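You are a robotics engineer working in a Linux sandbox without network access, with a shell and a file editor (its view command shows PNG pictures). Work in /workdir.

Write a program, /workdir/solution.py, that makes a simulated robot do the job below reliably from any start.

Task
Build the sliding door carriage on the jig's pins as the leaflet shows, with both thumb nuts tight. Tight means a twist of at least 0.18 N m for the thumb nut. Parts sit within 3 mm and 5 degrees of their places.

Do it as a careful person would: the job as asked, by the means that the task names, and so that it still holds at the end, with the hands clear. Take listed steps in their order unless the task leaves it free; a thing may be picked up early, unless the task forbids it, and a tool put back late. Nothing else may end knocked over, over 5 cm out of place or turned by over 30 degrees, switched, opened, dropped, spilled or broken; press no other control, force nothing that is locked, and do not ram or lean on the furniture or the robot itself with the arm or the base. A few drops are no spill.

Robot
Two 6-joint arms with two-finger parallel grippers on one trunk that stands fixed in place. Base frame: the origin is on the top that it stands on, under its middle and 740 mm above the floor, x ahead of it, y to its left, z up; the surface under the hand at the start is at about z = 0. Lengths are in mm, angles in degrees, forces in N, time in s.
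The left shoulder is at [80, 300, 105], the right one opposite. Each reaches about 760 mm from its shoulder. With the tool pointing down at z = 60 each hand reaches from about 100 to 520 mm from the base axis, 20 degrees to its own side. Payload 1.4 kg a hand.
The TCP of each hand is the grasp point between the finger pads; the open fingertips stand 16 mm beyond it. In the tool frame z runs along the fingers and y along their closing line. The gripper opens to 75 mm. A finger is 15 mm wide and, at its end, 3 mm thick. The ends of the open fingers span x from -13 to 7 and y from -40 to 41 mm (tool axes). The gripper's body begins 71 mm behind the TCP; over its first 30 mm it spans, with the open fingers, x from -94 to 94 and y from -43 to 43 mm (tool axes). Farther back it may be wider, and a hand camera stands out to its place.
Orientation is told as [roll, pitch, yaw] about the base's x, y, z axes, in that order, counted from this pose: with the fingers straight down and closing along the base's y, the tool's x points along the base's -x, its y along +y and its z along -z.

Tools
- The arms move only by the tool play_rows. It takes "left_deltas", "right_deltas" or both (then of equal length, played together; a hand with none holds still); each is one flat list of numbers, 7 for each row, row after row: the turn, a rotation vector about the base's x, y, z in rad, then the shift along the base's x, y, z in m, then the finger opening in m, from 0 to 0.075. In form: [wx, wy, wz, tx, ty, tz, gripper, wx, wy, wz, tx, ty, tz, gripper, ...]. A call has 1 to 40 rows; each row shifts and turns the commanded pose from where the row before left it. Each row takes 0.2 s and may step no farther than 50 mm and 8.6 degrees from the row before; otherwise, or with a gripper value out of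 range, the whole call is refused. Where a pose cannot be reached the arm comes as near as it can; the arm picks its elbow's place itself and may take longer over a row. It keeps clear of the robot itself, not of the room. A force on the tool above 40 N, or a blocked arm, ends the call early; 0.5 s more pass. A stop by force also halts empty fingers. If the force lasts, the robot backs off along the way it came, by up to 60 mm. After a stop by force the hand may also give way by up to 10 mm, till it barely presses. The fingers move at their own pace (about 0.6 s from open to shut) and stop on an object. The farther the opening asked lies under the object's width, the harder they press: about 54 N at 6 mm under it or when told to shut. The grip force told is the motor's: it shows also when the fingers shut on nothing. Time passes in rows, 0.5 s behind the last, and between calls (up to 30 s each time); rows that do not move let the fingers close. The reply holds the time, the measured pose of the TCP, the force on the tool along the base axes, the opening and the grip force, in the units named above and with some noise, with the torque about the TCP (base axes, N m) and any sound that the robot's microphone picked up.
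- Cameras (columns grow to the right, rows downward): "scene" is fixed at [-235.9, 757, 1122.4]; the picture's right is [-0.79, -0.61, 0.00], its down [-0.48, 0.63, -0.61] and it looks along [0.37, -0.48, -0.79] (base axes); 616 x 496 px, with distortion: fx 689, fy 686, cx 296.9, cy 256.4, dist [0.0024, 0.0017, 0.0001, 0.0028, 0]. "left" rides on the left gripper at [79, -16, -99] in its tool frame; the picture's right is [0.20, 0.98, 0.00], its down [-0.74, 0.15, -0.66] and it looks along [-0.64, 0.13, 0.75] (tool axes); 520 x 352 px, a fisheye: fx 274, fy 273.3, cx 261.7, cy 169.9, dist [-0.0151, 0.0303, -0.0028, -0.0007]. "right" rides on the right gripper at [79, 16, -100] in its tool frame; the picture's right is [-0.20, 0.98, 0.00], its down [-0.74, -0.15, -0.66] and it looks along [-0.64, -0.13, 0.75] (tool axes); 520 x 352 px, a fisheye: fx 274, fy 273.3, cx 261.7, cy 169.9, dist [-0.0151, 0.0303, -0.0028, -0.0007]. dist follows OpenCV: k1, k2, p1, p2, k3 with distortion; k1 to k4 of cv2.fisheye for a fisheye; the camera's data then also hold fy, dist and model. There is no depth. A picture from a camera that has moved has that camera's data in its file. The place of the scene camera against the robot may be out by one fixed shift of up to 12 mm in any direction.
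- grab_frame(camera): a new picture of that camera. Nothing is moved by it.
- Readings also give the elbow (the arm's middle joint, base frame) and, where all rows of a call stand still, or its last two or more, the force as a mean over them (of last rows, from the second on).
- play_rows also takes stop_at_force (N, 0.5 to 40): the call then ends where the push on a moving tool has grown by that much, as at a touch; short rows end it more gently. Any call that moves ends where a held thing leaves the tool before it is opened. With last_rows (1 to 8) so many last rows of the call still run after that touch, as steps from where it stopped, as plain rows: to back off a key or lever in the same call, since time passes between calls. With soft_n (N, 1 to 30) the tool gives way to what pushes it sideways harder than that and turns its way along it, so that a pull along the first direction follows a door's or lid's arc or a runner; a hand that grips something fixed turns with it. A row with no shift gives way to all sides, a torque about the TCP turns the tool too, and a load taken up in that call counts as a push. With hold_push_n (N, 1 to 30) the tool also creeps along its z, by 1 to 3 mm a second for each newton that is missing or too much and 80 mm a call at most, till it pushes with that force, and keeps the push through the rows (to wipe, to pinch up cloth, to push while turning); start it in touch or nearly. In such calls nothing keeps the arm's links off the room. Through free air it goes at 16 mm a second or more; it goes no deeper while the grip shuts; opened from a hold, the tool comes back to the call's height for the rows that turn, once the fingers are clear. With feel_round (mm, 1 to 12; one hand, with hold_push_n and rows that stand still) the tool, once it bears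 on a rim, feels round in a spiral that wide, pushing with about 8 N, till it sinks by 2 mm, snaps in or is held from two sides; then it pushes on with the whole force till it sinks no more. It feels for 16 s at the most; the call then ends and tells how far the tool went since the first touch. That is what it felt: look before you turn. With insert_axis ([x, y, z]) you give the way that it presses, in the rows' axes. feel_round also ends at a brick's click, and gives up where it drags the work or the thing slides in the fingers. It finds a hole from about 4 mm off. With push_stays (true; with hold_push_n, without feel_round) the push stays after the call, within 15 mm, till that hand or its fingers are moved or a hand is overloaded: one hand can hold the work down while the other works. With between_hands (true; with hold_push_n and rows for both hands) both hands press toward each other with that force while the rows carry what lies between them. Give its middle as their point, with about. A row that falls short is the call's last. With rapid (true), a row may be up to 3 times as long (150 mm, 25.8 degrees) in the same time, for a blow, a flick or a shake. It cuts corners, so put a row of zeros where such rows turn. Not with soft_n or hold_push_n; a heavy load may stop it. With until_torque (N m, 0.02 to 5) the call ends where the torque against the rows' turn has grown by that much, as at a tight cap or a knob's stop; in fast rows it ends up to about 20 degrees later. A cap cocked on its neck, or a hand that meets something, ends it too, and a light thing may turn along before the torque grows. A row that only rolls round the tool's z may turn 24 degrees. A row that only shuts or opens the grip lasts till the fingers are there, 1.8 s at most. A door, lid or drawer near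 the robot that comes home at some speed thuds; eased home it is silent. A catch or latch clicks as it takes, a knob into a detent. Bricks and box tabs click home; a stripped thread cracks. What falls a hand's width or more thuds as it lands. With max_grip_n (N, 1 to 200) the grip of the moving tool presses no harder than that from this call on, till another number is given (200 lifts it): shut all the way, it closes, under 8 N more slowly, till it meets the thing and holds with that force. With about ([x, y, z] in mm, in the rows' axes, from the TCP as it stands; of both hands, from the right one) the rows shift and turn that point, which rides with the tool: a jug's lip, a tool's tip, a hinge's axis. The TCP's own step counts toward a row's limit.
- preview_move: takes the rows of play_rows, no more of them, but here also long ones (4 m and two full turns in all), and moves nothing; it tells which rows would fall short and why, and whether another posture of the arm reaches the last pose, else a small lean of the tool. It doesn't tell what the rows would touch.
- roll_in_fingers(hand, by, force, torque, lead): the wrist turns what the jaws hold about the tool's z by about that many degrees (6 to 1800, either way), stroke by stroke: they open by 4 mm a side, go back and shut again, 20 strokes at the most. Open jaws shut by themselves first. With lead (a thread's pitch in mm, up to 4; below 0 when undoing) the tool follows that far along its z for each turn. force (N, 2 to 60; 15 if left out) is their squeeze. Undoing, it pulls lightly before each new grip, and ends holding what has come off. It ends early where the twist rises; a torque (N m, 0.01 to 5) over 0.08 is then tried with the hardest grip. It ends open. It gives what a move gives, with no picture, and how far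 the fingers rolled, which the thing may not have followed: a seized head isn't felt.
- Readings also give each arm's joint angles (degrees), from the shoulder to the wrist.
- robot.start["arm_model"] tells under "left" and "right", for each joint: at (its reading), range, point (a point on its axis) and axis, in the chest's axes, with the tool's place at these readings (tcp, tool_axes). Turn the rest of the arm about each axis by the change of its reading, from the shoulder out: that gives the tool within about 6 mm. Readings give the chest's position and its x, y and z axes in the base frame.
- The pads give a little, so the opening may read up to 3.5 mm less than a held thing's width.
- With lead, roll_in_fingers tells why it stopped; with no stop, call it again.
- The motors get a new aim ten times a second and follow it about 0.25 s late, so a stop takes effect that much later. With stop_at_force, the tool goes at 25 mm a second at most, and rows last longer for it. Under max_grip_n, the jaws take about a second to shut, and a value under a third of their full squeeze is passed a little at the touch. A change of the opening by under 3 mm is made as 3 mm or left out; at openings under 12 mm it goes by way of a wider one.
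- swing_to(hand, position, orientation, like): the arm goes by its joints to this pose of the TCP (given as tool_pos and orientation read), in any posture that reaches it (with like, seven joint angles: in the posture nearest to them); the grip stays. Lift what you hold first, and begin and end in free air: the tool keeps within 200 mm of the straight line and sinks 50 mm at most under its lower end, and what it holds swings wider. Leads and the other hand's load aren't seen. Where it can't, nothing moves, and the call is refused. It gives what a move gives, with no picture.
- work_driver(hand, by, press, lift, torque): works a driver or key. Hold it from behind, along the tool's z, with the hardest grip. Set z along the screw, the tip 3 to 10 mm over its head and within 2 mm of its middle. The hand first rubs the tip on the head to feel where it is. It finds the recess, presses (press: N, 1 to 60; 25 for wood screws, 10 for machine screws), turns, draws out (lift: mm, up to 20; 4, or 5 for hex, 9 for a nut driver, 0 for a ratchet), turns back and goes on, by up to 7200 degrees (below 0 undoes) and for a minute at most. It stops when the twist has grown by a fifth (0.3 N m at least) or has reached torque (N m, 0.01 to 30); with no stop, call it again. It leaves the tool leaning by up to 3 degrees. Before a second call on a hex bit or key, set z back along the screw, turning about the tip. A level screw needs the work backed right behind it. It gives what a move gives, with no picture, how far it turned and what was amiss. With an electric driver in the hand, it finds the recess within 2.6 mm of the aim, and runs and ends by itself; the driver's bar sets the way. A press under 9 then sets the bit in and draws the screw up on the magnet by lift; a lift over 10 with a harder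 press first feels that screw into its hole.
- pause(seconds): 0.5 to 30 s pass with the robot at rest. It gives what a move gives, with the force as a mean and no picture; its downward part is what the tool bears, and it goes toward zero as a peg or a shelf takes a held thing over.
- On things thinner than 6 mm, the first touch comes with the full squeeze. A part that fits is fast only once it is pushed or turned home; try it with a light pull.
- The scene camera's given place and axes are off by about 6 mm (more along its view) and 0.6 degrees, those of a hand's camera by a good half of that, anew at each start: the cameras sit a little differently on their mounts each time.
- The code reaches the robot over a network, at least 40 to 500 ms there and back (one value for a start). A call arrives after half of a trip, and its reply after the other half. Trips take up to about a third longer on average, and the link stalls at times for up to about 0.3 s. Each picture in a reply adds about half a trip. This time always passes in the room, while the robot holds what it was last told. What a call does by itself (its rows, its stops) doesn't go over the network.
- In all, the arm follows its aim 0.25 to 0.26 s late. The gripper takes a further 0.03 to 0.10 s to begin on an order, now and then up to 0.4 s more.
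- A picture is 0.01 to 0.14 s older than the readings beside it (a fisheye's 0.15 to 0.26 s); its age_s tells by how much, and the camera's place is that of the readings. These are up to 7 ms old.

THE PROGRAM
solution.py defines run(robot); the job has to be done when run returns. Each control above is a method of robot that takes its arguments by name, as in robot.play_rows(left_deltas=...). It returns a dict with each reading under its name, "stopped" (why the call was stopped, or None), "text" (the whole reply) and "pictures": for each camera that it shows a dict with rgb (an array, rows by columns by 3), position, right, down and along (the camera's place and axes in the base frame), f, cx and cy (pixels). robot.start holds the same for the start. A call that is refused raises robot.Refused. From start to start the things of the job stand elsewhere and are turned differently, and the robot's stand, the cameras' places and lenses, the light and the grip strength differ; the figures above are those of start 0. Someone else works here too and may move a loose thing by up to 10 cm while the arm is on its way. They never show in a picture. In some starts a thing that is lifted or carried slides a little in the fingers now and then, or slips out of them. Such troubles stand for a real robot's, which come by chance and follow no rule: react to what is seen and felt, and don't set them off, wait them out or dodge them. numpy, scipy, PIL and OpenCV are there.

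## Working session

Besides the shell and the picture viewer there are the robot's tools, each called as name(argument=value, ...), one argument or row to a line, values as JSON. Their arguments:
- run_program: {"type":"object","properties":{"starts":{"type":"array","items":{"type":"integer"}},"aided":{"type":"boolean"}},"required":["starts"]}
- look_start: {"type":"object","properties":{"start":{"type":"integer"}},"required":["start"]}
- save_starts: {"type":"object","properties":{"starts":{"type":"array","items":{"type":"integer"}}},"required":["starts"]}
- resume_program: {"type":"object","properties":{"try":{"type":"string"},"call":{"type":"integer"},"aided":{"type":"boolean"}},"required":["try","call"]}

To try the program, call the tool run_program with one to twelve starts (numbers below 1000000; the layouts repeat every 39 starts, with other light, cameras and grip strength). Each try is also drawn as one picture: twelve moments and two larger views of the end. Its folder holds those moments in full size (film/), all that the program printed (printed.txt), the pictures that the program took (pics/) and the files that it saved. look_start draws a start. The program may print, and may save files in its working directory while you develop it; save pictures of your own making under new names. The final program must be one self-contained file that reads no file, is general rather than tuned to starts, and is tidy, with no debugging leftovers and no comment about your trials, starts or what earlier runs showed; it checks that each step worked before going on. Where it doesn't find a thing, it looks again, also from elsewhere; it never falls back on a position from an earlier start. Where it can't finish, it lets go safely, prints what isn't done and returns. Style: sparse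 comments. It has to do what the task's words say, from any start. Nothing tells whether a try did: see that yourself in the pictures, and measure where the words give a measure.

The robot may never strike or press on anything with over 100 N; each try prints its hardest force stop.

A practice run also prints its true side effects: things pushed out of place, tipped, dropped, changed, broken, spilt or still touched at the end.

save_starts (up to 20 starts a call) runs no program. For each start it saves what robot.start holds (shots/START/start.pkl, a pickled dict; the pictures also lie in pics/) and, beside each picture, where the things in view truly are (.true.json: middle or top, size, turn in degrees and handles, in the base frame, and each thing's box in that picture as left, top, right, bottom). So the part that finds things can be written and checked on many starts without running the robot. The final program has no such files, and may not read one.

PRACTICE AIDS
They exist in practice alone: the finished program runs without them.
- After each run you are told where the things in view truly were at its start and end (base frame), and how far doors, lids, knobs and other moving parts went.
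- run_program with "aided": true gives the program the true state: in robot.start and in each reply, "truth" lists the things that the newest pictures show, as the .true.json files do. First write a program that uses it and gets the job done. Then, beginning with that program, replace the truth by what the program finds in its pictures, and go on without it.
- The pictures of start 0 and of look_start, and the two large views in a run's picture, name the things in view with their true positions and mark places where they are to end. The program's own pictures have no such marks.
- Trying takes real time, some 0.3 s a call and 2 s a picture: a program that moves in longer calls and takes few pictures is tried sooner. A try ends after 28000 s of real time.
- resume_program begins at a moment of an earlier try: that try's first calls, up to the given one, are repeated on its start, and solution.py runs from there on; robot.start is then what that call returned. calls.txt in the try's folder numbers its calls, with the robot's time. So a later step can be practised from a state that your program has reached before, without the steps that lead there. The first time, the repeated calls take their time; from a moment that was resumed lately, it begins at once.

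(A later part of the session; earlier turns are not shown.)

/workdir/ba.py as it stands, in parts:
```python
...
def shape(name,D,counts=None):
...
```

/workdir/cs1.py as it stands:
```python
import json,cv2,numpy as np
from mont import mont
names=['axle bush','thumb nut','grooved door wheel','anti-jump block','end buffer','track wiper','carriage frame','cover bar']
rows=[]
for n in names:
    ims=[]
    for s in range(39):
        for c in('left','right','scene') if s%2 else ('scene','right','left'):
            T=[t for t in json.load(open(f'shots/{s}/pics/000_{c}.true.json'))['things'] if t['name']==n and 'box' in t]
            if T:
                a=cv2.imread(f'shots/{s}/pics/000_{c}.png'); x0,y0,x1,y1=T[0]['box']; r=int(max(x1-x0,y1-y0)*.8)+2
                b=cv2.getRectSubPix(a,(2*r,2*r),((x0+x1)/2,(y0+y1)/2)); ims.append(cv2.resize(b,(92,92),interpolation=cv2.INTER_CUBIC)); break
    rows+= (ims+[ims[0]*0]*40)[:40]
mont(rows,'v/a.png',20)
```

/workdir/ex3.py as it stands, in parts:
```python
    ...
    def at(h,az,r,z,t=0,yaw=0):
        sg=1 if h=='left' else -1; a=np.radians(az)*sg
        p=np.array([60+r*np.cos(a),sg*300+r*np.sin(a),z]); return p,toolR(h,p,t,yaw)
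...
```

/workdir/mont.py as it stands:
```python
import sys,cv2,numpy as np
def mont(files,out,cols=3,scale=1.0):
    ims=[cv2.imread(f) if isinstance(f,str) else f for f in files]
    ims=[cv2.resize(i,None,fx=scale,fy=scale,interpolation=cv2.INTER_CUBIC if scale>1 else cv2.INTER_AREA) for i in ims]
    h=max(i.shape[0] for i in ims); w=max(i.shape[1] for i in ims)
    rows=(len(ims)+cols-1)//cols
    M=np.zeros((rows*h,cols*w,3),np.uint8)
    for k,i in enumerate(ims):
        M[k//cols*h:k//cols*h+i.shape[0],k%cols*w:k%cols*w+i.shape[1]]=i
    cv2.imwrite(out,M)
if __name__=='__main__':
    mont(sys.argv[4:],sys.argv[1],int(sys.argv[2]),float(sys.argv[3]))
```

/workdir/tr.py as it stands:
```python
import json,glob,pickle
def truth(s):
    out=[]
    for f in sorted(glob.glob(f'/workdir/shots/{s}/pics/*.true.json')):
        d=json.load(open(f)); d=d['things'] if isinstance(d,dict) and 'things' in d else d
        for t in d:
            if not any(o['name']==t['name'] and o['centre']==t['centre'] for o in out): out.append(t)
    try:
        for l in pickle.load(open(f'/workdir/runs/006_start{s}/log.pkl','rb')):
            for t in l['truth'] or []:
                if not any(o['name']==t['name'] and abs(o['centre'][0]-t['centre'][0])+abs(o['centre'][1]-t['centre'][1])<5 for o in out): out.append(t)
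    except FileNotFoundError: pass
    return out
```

View /workdir/v/a.png

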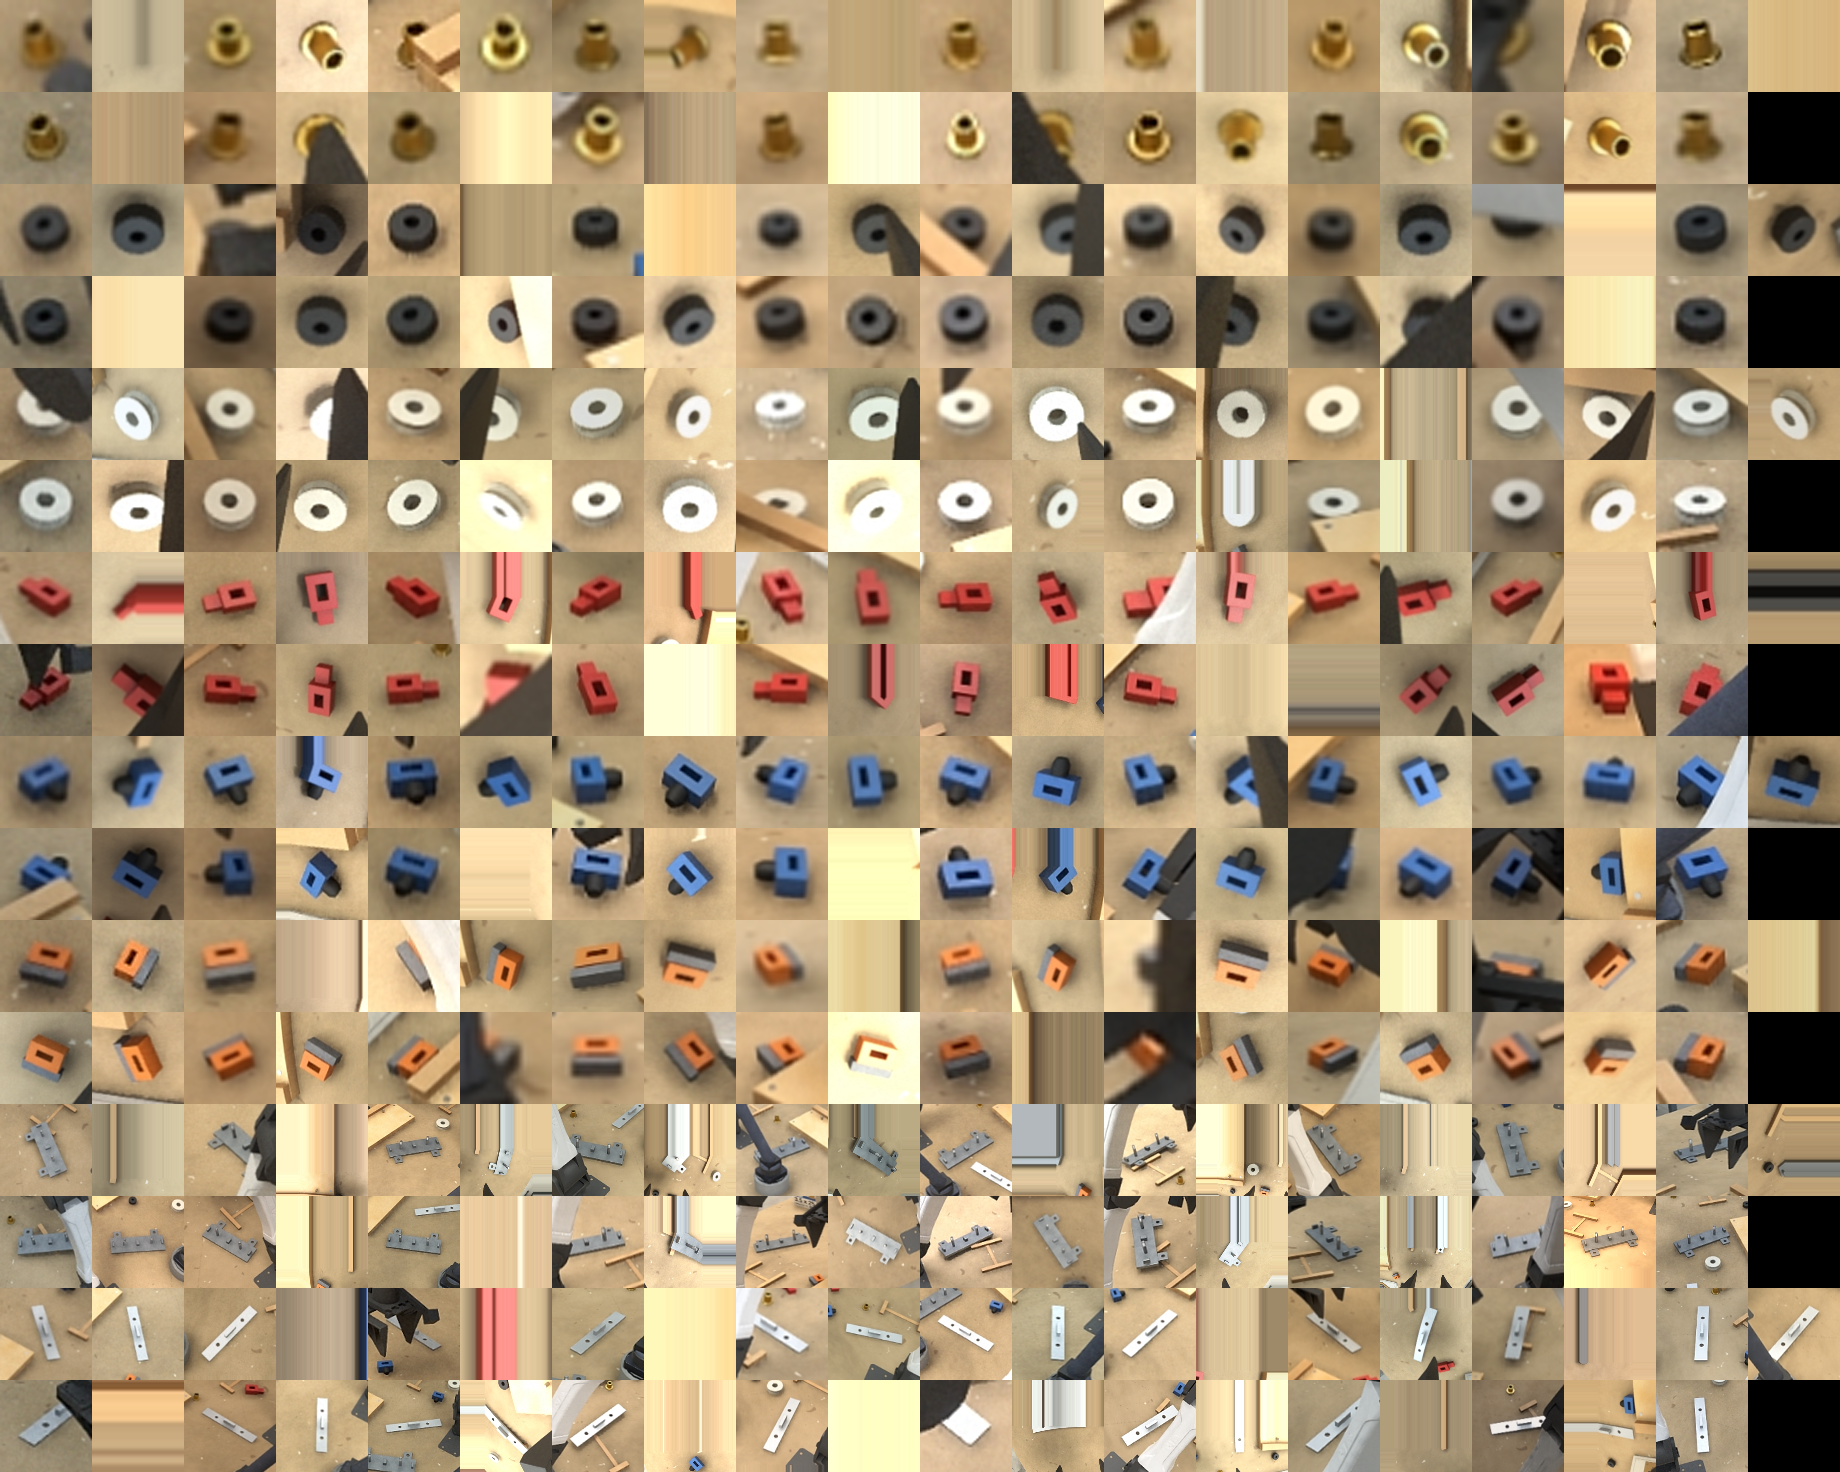

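```bash
cd /workdir && cat > sv3.py <<'E'
import pickle,cv2,numpy as np
from mont import mont
S=[0,1,2,7,9,12,17,19,25,30,37,38]
ims=[]
for s in S:
    L=pickle.load(open(f'runs/006_start{s}/log.pkl','rb'))
    for c in('left','right'):
        l=[l for l in L if l['cam']==c and l['tag']=='jig']
        if not l: print(s,c,'none'); continue
        a=cv2.rotate(l[0]['pic']['rgb'][...,::-1].copy(),cv2.ROTATE_180)
        cv2.putText(a,str(s)+c[0],(5,25),0,.9,(0,0,255),2); ims.append(a)
mont(ims,'v/a.png',5,.72)
E
python3 sv3.py && echo ok
```

```text
ok
```

View /workdir/v/a.png

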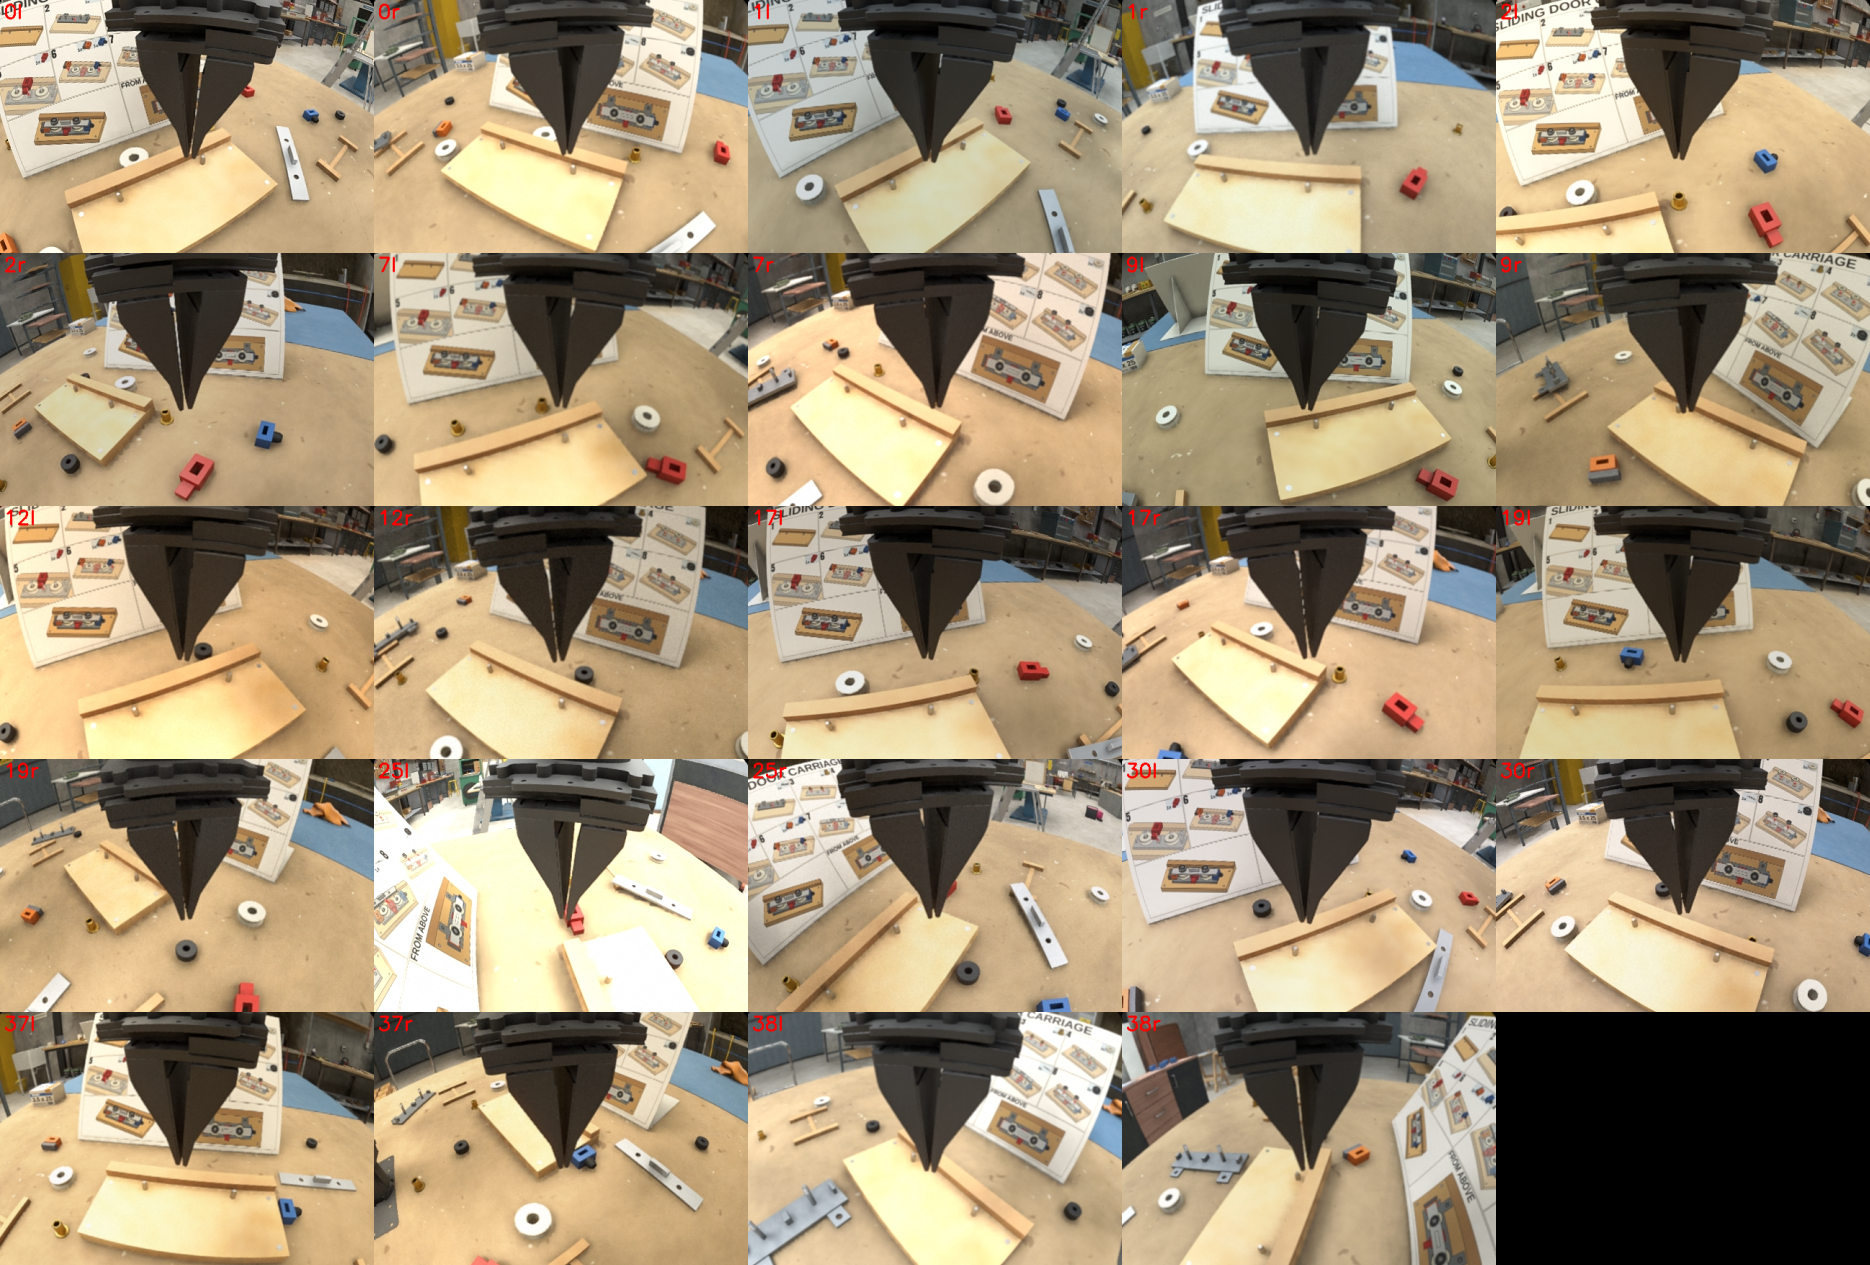

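```bash
cd /workdir && python3 - <<'E'
import pickle,numpy as np
for s in (25,38,2,37):
    L=pickle.load(open(f'runs/006_start{s}/log.pkl','rb')); d=pickle.load(open(f'shots/{s}/start.pkl','rb'))
    for c in('left','right'):
        print(s,c,[int(np.median(p['rgb'][:100,:,1])) for p in [d['pictures'][c]]+[l['pic'] for l in L if l['cam']==c]],[int(np.median(p['rgb'][290:330,200:320,1])) for p in [d['pictures'][c]]+[l['pic'] for l in L if l['cam']==c]])
for s in range(40):
    d=pickle.load(open(f'shots/{s}/start.pkl','rb'))
    o=[(c[0],np.median(d['pictures'][c]['rgb'][:100],(0,1)).astype(int).tolist(),d[c+'_joint angles'][0]) for c in('left','right')]
    if any(abs(x[2])>2 or x[1][0]>235 for x in o): print(s,o,d['left_tool_pos'],d['right_tool_pos'])
E
```

```text
25 left [241, 232, 233, 255, 241, 242] [67, 64, 63, 71, 70, 61]
25 right [197, 186, 198, 182, 183, 164, 173, 213, 190] [49, 37, 32, 42, 54, 47, 44, 53, 31]
38 left [199, 231, 227, 209, 199, 200, 194, 220, 235] [58, 55, 58, 56, 56, 66, 53, 50, 60]
38 right [150, 159, 165, 152, 177, 197, 177] [39, 39, 36, 35, 33, 44, 40]
2 left [204, 181, 198, 189, 185, 178, 188, 199, 204] [54, 48, 60, 49, 47, 57, 44, 53, 59]
2 right [180, 203, 191, 172, 200, 186, 159, 195, 176] [54, 58, 56, 50, 58, 57, 39, 49, 47]
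37 left [194, 180, 191, 200, 169, 166, 199, 179, 196] [50, 43, 47, 50, 45, 52, 43, 41, 45]
37 right [155, 172, 167, 184, 171, 164, 179, 163, 161] [38, 51, 36, 45, 45, 44, 41, 39, 37]
1 [('l', [197, 183, 150], 0.4), ('r', [196, 189, 155], -62.0)] [396.8, 296.7, 116.7] [188.7, -627.8, 120.8]
2 [('l', [238, 204, 151], 0.4), ('r', [205, 180, 140], 0.4)] [396.8, 297.2, 126.8] [396.0, -297.1, 127.9]
3 [('l', [241, 211, 171], 0.4), ('r', [155, 136, 111], 0.4)] [397.9, 296.4, 119.2] [396.6, -297.1, 121.8]
4 [('l', [236, 196, 145], 0.4), ('r', [194, 159, 116], 0.4)] [396.6, 296.8, 117.3] [396.0, -296.9, 122.5]
11 [('l', [230, 202, 159], -26.9), ('r', [201, 181, 146], 0.4)] [289.5, 439.1, 108.8] [398.1, -296.8, 124.4]
24 [('l', [195, 176, 138], 0.4), ('r', [192, 169, 130], -62.0)] [395.9, 297.0, 117.3] [189.2, -627.5, 121.5]
25 [('l', [254, 241, 188], 11.9), ('r', [221, 197, 157], 0.4)] [387.6, 221.2, 127.7] [396.8, -296.7, 125.8]
27 [('l', [221, 198, 161], 0.4), ('r', [253, 228, 174], 0.4)] [396.9, 296.2, 110.8] [397.8, -296.8, 131.8]
29 [('l', [255, 254, 197], 0.4), ('r', [149, 136, 109], 0.4)] [392.7, 296.2, 118.6] [395.9, -296.6, 122.2]
34 [('l', [193, 175, 141], -48.6), ('r', [172, 156, 124], 0.4)] [207.1, 519.5, 116.4] [396.6, -296.3, 122.1]
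38 [('l', [221, 199, 164], 0.4), ('r', [168, 150, 123], 11.9)] [396.2, 296.9, 120.0] [383.9, -221.8, 125.1]
```

```bash
cd /workdir && mkdir -p old && cp src/a_geom.py old/a_geom.py && mv core0.py ba*.py ba*.pkl fing.py err*.py ex1.py ex2.py sv*.py cs1.py old/ && cat > src/a_geom.py <<'E'
"""Builds the sliding door carriage on its jig, guided by the cameras.

Lengths are in mm and angles in rad. A twist is (rotation vector, shift).
"""
from functools import cached_property

import cv2
import numpy as np
from scipy.spatial import cKDTree
from scipy.spatial.transform import Rotation

EX, EY, EZ = np.eye(3)
DOWN = np.diag([-1.0, 1.0, -1.0, 1.0])
norm = np.linalg.norm
rad, deg = np.radians, np.degrees
rng = np.random.default_rng(0)


class Trouble(Exception):
    """A step that went wrong and may be tried again."""


# ---------------------------------------------------------------- geometry

def pose(R=np.eye(3), t=(0, 0, 0)):
    R, t = np.asarray(R, float), np.asarray(t, float)
    T = np.zeros(np.broadcast_shapes(R.shape[:-2], t.shape[:-1]) + (4, 4))
    T[..., :3, :3], T[..., :3, 3], T[..., 3, 3] = R, t, 1
    return T


def rot(v):
    v = np.asarray(v, float)
    if v.ndim == 1:
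        return cv2.Rodrigues(v)[0]
    return Rotation.from_rotvec(v.reshape(-1, 3)).as_matrix().reshape(v.shape + (3,))


def turn(axis, angle):
    return pose(rot(np.multiply.outer(angle, axis)))


def shift(x=0.0, y=0.0, z=0.0):
    return pose(t=np.stack(np.broadcast_arrays(x, y, z), -1))


def flat(x, y, yaw=0.0, z=0.0):
    return shift(x, y, z) @ turn(EZ, yaw)


def inv(T):
    R = np.swapaxes(T[..., :3, :3], -1, -2)
    return pose(R, -(R @ T[..., :3, 3:])[..., 0])


def apply(T, P):
    """Points (n, 3) under one pose or a stack of poses."""
    t = T[..., :3, 3] if T.ndim == 2 else T[..., None, :3, 3]
    return np.asarray(P, float) @ np.swapaxes(T[..., :3, :3], -1, -2) + t


def nudge(v):
    v = np.asarray(v, float)
    return pose(rot(v[..., :3]), v[..., 3:])


def twist(T):
    return np.concatenate([Rotation.from_matrix(T[..., :3, :3]).as_rotvec(), T[..., :3, 3]], -1)


def between(A, B, part):
    return A @ nudge(np.multiply.outer(part, twist(inv(A) @ B)))


def adjoint(T):
    R = T[:3, :3]
    return np.block([[R, np.zeros((3, 3))], [np.cross(T[:3, 3], R.T).T, R]])


def spread(tilt, yaw, across, up):
    """Variances of a twist, from deviations in degrees and mm."""
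    return np.r_[rad([tilt, tilt, yaw]), across, across, up] ** 2


def heading(T):
    return np.arctan2(T[..., 1, 0], T[..., 0, 0])


def lean(T):
    return np.arccos(np.clip(np.abs(T[..., 2, 2]), 0, 1))


def wrap(a, period=2 * np.pi):
    return (a + period / 2) % period - period / 2


def unit(v):
    return v / (norm(v, axis=-1, keepdims=True) + 1e-12)


def orthonormal(R):
    u, _, vt = np.linalg.svd(np.asarray(R, float))
    return u @ vt


def grid(*axes):
    return np.stack(np.meshgrid(*axes, indexing="ij"), -1).reshape(-1, len(axes))


def span(a, b, step):
    return np.linspace(a, b, int(np.ceil(abs(b - a) / step)) + 1)


def ramp(x, zero, one):
    return np.clip((x - zero) / (one - zero), 0, 1)


E
cat > src/b_shapes.py <<'E'
# ---------------------------------------------------------------- shapes

class Shape:
    """Boxes (x0, x1, y0, y1, z0, z1) and upright cylinders (x, y, r, z0, z1), by colour.

    Slots (x0, x1, y0, y1, z) and bores (x, y, r, z) are the rims of its holes; `rounded`
    boxes stand in for pieces without sharp edges.
    """

    def __init__(self, solids, slots=(), bores=(), rounded=None, step=2.0):
        sharp = [s for group in solids.values() for s in group]
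        solids = {**solids, **(rounded or {})}
        every = [s for group in solids.values() for s in group]
        self.boxes = np.array([s for s in every if len(s) == 6], float).reshape(-1, 3, 2)
        self.cylinders = np.array([s for s in every if len(s) == 5], float).reshape(-1, 5)
        self.step = step
        self._sample_edges(sharp, slots, bores)
        self.skin = np.vstack([self._fill(s, max(2 * step, 4), 0) for s in every])
        self.skin = self.skin[self.distance(self.skin) > -0.1]
        self.centre = (self.skin.min(0) + self.skin.max(0)) / 2
        self.radius = norm(self.skin - self.centre, axis=1).max()
        self.height = self.skin[:, 2].max()
        self.patches = {}
        for colour, group in solids.items():
            P = np.vstack([self._fill(s, 1.6 * step, 1.5) for s in group])
            P = P[self.distance(P + 2 * EZ) > 0]
            for x0, x1, y0, y1, _ in slots:
                P = P[(np.abs(P[:, 0]) > (x1 - x0) / 2 + 1) | (np.abs(P[:, 1]) > (y1 - y0) / 2 + 1)]
            for x, y, r, _ in bores:
                P = P[norm(P[:, :2] - (x, y), axis=1) > r + 0.5]
            self.patches[colour] = P[::1 + len(P) // 150]

    @staticmethod
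    def _fill(s, step, inset):
        if len(s) == 6:
            return grid(span(s[0] + inset, s[1] - inset, step),
                        span(s[2] + inset, s[3] - inset, step), span(s[4], s[5], step))
        x, y, r, z0, z1 = s
        return np.vstack([grid([0], span(z0, z1, step))[:, [0, 0, 1]] +
                          (x + q * np.cos(a), y + q * np.sin(a), 0)
                          for q in span(0, r - inset, step)
                          for a in span(0, 2 * np.pi, step / max(q, 0.1))[1:]])

    def _sample_edges(self, solids, slots, bores):
        rows = []

        def line(p, q, a, b):
            length = norm(q - p)
            for t in span(1.5, length - 1.5, self.step) if length > 4 else [length / 2]:
                rows.append([p + (q - p) * t / length, (q - p) / length, a, b])

        def ring(x, y, r, z, up, out):
            for a in span(0, 2 * np.pi, min(self.step / r, 0.4))[1:]:
                e = np.array([np.cos(a), np.sin(a), 0])
                rows.append([e * r + (x, y, z), np.cross(EZ, e), EZ * up, e * out])

        for s in solids:
            if len(s) == 5:
                ring(*s[:3], s[4], 1, 1)
                ring(*s[:4], -1, 1)
                continue
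            for k, si, sj in grid([0, 1, 2], [0, 1], [0, 1]):
                (e, ei, ej), b = np.roll(np.eye(3), -k, 0), np.roll(np.reshape(s, (3, 2)), -k, 0)
                p = ei * b[1, si] + ej * b[2, sj]
                line(p + e * b[0, 0], p + e * b[0, 1], ei * (2 * si - 1), ej * (2 * sj - 1))
        outer = len(rows)
        for x0, x1, y0, y1, z in slots:
            c = np.array([[x0, y0, z], [x1, y0, z], [x1, y1, z], [x0, y1, z]], float)
            for k in range(4):
                line(c[k - 1], c[k], EZ, 0 * EZ)
        for x, y, r, z in bores:
            ring(x, y, r, z, 1, 0)
        P, T, A, B = np.swapaxes(np.array(rows), 0, 1)
        sides = np.array([a * A + b * B for a, b in grid([1, -1], [1, -1])])
        free = np.array([self.distance(P + 0.1 * s) > 0 for s in sides])
        keep = (free.sum(0) % 2 == 1) | (np.arange(len(P)) >= outer)
        out = unit((sides * free[..., None]).sum(0))
        self.edges = np.stack([P, T, out], 1)[keep]

    def distance(self, P):
        """Signed distance of points from the solid."""
        d = np.full(P.shape[:-1], np.inf)
        gaps = [np.abs(P - b.mean(1)) - np.ptp(b, axis=1) / 2 for b in self.boxes]
        gaps += [np.stack([np.hypot(P[..., 0] - x, P[..., 1] - y) - r,
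                           np.abs(P[..., 2] - (z0 + z1) / 2) - (z1 - z0) / 2], -1)
                 for x, y, r, z0, z1 in self.cylinders]
        for g in gaps:
            d = np.minimum(d, norm(np.maximum(g, 0), axis=-1) + np.minimum(g.max(-1), 0))
        return d

    def hides(self, P, eye):
        """Which points lie behind the solid, seen from eye."""
        D = eye - P
        D = np.where(np.abs(D) < 1e-9, 1e-9, D)
        hit = np.zeros(len(P), bool)
        for b in self.boxes:
            t0, t1 = (b[:, 0] - P) / D, (b[:, 1] - P) / D
            hit |= np.minimum(t0, t1).max(1).clip(0) < np.maximum(t0, t1).min(1).clip(None, 1)
        for x, y, r, z0, z1 in self.cylinders:
            o = P[:, :2] - (x, y)
            a, b = (D[:, :2] ** 2).sum(1), (o * D[:, :2]).sum(1)
            w = np.sqrt(np.maximum(b * b - a * ((o * o).sum(1) - r * r), 0))
            t0, t1 = (z0 - P[:, 2]) / D[:, 2], (z1 - P[:, 2]) / D[:, 2]
            hit |= (np.maximum((-b - w) / a, np.minimum(t0, t1)).clip(0) <
                    np.minimum((-b + w) / a, np.maximum(t0, t1)).clip(None, 1))
        return hit

    def outline(self, eye):
        """Point, tangent and outward direction of the edges that face eye."""
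        rows = [self.edges]
        for x, y, r, z0, z1 in self.cylinders[self.cylinders[:, 2] < 20]:
            d = eye[:2] - (x, y)
            for side in (-1, 1):
                a = np.arctan2(d[1], d[0]) + side * np.arccos(min(1, r / norm(d)))
                e = np.array([np.cos(a), np.sin(a), 0])
                rows += [[[e * r + (x, y, z), EZ, e]] for z in span(z0, z1, self.step)[1:-1]]
        E = np.vstack(rows)
        return E[~self.hides(E[:, 0] + 0.15 * E[:, 2], eye)]


def box(x, y, z0, z1, at=(0, 0)):
    return at[0] - x, at[0] + x, at[1] - y, at[1] + y, z0, z1


BOTH = (-1, 1)
STUD, TAB, PIN = 43.0, 77.0, 60.0
SHAPES = {
    "jig": Shape({"plywood": [(-125, 125, -60, 65.5, 0, 18)],
                  "beech": [(-125, 125, 43.4, 65.5, 18, 30)],
                  "pin": [(s * PIN, 27.8, 3, 18, 32) for s in BOTH]},
                 bores=[(s * 113.5, y, 3.4, 18) for s in BOTH for y in (-48, 30.4)], step=3.5),
    "frame": Shape({"steel": [box(85, 26, 0, 8), box(4.5, 7.8, 8, 20)]
                    + [box(12, 12, 0, 5.3, (s * PIN, 38)) for s in BOTH]
                    + [box(2.5, 7.8, 8, 20, (s * TAB, 0)) for s in BOTH]
                    + [(s * STUD, 0, 4, 8, 44) for s in BOTH]},
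                   bores=[(s * PIN, 39, 4.7, 5.3) for s in BOTH], step=2.5),
    "bush": Shape({"brass": [(0, 0, 11, 0, 3), (0, 0, 7, 3, 19)]}, bores=[(0, 0, 4.6, 19)], step=1.5),
    "wheel": Shape({"white": [(0, 0, 22, 0, 15)]}, bores=[(0, 0, 7.6, 15)]),
    "block": Shape({"red": [box(13, 18, 0, 18), (-8, 8, -36, -18, 0, 11)]},
                   slots=[(-5.55, 5.55, -8.6, 8.6, 18)]),
    "wiper": Shape({"orange": [(-12, 9, -17, 17, 0, 18)], "felt": [(-22, -12, -20, 20, 0, 16)]},
                   slots=[(-3.55, 3.55, -8.55, 8.55, 18)]),
    "buffer": Shape({"blue": [(-9, 12, -17, 17, 0, 18)]}, slots=[(-3.55, 3.55, -8.55, 8.55, 18)],
                    rounded={"black": [(12, 26, -8, 8, 1, 17)]}),
    "bar": Shape({"aluminium": [box(85, 14, 0, 5), box(18, 3.8, 5, 17)]},
                 bores=[(s * STUD, 0, 4.7, 5) for s in BOTH], step=2.5),
    "nut": Shape({"black": [(0, 0, 14, 0, 16)]}, bores=[(0, 0, 4.6, 16)], step=1.5),
}
ROUND = ("bush", "wheel", "nut")


E
cat > src/c_chain.py <<'E'
# ---------------------------------------------------------------- kinematics

class Chain:
    """An arm's six joints: a swing, three parallel pitches, a side tilt and a roll."""

    def __init__(self, model, chest):
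        real = [i for i, (lo, hi) in enumerate(model["range"]) if hi > lo]
        self.zero, self.limits = rad(model["at"])[real], rad(model["range"])[real]
        self.points = np.array(model["point"], float)[real] + chest
        self.axes = unit(np.array(model["axis"], float)[real])
        self.home = pose(orthonormal(np.transpose(model["tool_axes"])), model["tcp"] + chest)
        self.base = self.points[0] * (1, 1, 0)
        normal, tilt, roll = self.axes[3:]
        self.wrist = self.points[4] + tilt * ((self.points[5] - self.points[4]) @ tilt)
        self.radial = np.cross(normal, EZ)
        self.basis = orthonormal(np.transpose([tilt, normal, np.cross(tilt, normal)]))
        local = self.basis.T @ roll
        self.roll_sign = np.sign(local[2])
        self.tilt_zero = np.arctan(-local[1] / local[2])

    def links(self, q):
        """How each link has moved from the model's posture."""
        R = rot((np.asarray(q) - self.zero)[..., None] * self.axes)
        T = pose(R, self.points - (R @ self.points[..., None])[..., 0])
        for i in range(1, 6):
            T[..., i, :, :] = T[..., i - 1, :, :] @ T[..., i, :, :]
        return T

    def tool(self, q):
        return self.links(q)[..., 5, :, :] @ self.home

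    def jacobian(self, q):
        T = self.links(q)
        axes = (T[:, :3, :3] @ self.axes[..., None])[..., 0]
        return np.hstack([axes, np.cross(apply(T, self.points[:, None])[:, 0], axes)]).T

    def solve(self, T):
        """Joint angles for tool poses, and how far (degrees) they stay inside their limits."""
        M = T.reshape(-1, 4, 4) @ inv(self.home)
        w = apply(M, self.wrist[None])[:, 0] - self.base
        out = np.hypot(w[:, 0], w[:, 1])
        aside = np.arcsin(np.clip((self.wrist - self.base) @ self.axes[3] / out, -1, 1))
        swing = wrap(np.arctan2(w[:, 1], w[:, 0]) - aside - np.arctan2(*self.radial[1::-1]))
        R = rot(np.outer(-swing, EZ)) @ M[:, :3, :3]
        R = self.basis.T @ R @ self.basis @ rot(EX * self.tilt_zero)
        pitch = np.arctan2(R[:, 0, 2], R[:, 2, 2])
        tilt = np.arcsin(np.clip(-R[:, 1, 2], -1, 1)) - self.tilt_zero
        roll = np.arctan2(R[:, 1, 0], R[:, 1, 1]) * self.roll_sign
        plane = np.vstack([self.points[1:4], self.wrist]) - self.base
        shoulder, elbow, knuckle, wrist = plane[:, 2] + 1j * (plane @ self.radial)
        upper, fore = elbow - shoulder, knuckle - elbow
        reach = w[:, 2] + 1j * out * np.cos(aside) - (wrist - knuckle) * np.exp(1j * pitch) - shoulder
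        cos = (np.abs(reach) ** 2 - abs(upper) ** 2 - abs(fore) ** 2) / (2 * abs(upper * fore))
        bend = np.arccos(np.clip(cos, -1, 1))
        flex = bend - np.angle(fore / upper)
        lift = np.angle(reach / (upper + fore * np.exp(1j * flex)))
        q = self.zero + np.stack([swing * self.axes[0, 2], lift, flex,
                                  wrap(pitch - lift - flex), tilt, roll], 1)
        room = np.minimum(q - self.limits[:, 0], self.limits[:, 1] - q).min(1)
        room = deg(np.minimum(room, np.where(cos < 1, bend, 1 - cos) / 4))
        return q.reshape(T.shape[:-2] + (6,)), room.reshape(T.shape[:-2])


E
cat > lib.py <<'E'
import glob,pickle,sys,time
exec(''.join(open(f).read() for f in sorted(glob.glob('/workdir/src/[a-y]_*.py'))))
from mont import mont
from tr import truth
np.set_printoptions(linewidth=200,suppress=True,precision=2)
def start(s): return pickle.load(open(f'/workdir/shots/{s}/start.pkl','rb'))
E
cat > t1.py <<'E'
from lib import *
for k,s in SHAPES.items(): print(k,len(s.edges),len(s.skin),{c:len(p) for c,p in s.patches.items()},s.radius)
for s in (4,1,34):
  d=start(s)
  for h in('left','right'):
    K=Chain(d['arm_model'][h],np.array(d['chest position']))
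    q=K.limits[:,0]+np.ptp(K.limits,axis=1)*rng.random((2000,6)); q[:,2]=np.maximum(q[:,2],rad(25)); q[:,1]=np.clip(q[:,1],-.3,1.2); q[:,2]=np.minimum(q[:,2],2)
    T=K.tool(q); t=time.time(); q2,room=K.solve(T); t=time.time()-t
    e=norm(K.tool(q2)[:,:3,3]-T[:,:3,3],axis=1)
    print(h,K.axes[:,:].round(1).tolist(),np.percentile(np.abs(deg(wrap(q2-q))).max(1),[50,90,99]),np.percentile(e,[50,90,100]),t)
print(deg(K.zero),K.wrist,K.points)
E
python3 t1.py
```

```text
jig 746 2094 {'plywood': 145, 'beech': 115, 'pin': 6} 140.77841631443366
frame 776 1360 {'steel': 141} 95.67131231461184
bush 174 143 {'brass': 103} 14.534441853748634
wheel 164 355 {'white': 147} 23.28502864108603
block 261 384 {'red': 114} 31.28897569432403
wiper 267 426 {'orange': 49, 'felt': 52} 26.85609800399157
buffer 170 358 {'blue': 49, 'black': 30} 26.004807247891687
bar 448 584 {'aluminium': 115} 86.5635604628183
nut 138 180 {'black': 100} 16.1245154965971
left [[0.0, 0.0, -1.0], [0.0, 1.0, 0.0], [0.0, 1.0, 0.0], [0.0, 1.0, 0.0], [1.0, -0.0, -0.0], [0.0, 0.0, 1.0]] [  0.01   0.07 179.99] [0.02 0.03 4.74] 0.0011532306671142578
right [[0.0, 0.0, 1.0], [-0.0, 1.0, 0.0], [-0.0, 1.0, 0.0], [-0.0, 1.0, 0.0], [-1.0, -0.0, 0.0], [-0.0, 0.0, -1.0]] [  0.     0.03 180.  ] [0.01 0.02 0.03] 0.0009388923645019531
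left [[0.0, 0.0, -1.0], [0.0, 1.0, 0.0], [0.0, 1.0, 0.0], [0.0, 1.0, 0.0], [1.0, -0.0, -0.0], [0.0, 0.0, 1.0]] [  0.01   0.05 180.  ] [0.02 0.03 0.04] 0.0009572505950927734
right [[0.0, 0.0, 1.0], [0.9, 0.5, 0.0], [0.9, 0.5, 0.0], [0.9, 0.5, 0.0], [-0.5, 0.9, -0.0], [-0.0, -0.0, -1.0]] [  0.01   0.08 179.96] [0.03 0.05 6.51] 0.0008690357208251953
left [[0.0, 0.0, -1.0], [-0.8, 0.7, 0.0], [-0.8, 0.7, 0.0], [-0.8, 0.7, 0.0], [0.7, 0.8, 0.0], [0.0, -0.0, 1.0]] [  0.01   0.08 179.99] [0.01 0.02 0.02] 0.0009267330169677734
right [[0.0, 0.0, 1.0], [-0.0, 1.0, 0.0], [-0.0, 1.0, 0.0], [-0.0, 1.0, 0.0], [-1.0, -0.0, 0.0], [-0.0, 0.0, -1.0]] [  0.     0.03 179.99] [0.01 0.01 8.01] 0.0008597373962402344
[ 0.41 25.96 73.54 82.03 89.69  0.35] [ 445.24 -297.18  287.05] [[  60.1 -299.9   64. ]
 [  80.1 -299.7  104.9]
 [ 195.7 -298.9  342.3]
 [ 447.2 -297.1  361. ]
 [ 484.7 -296.9  286. ]
 [ 444.3 -297.   251.8]]
```

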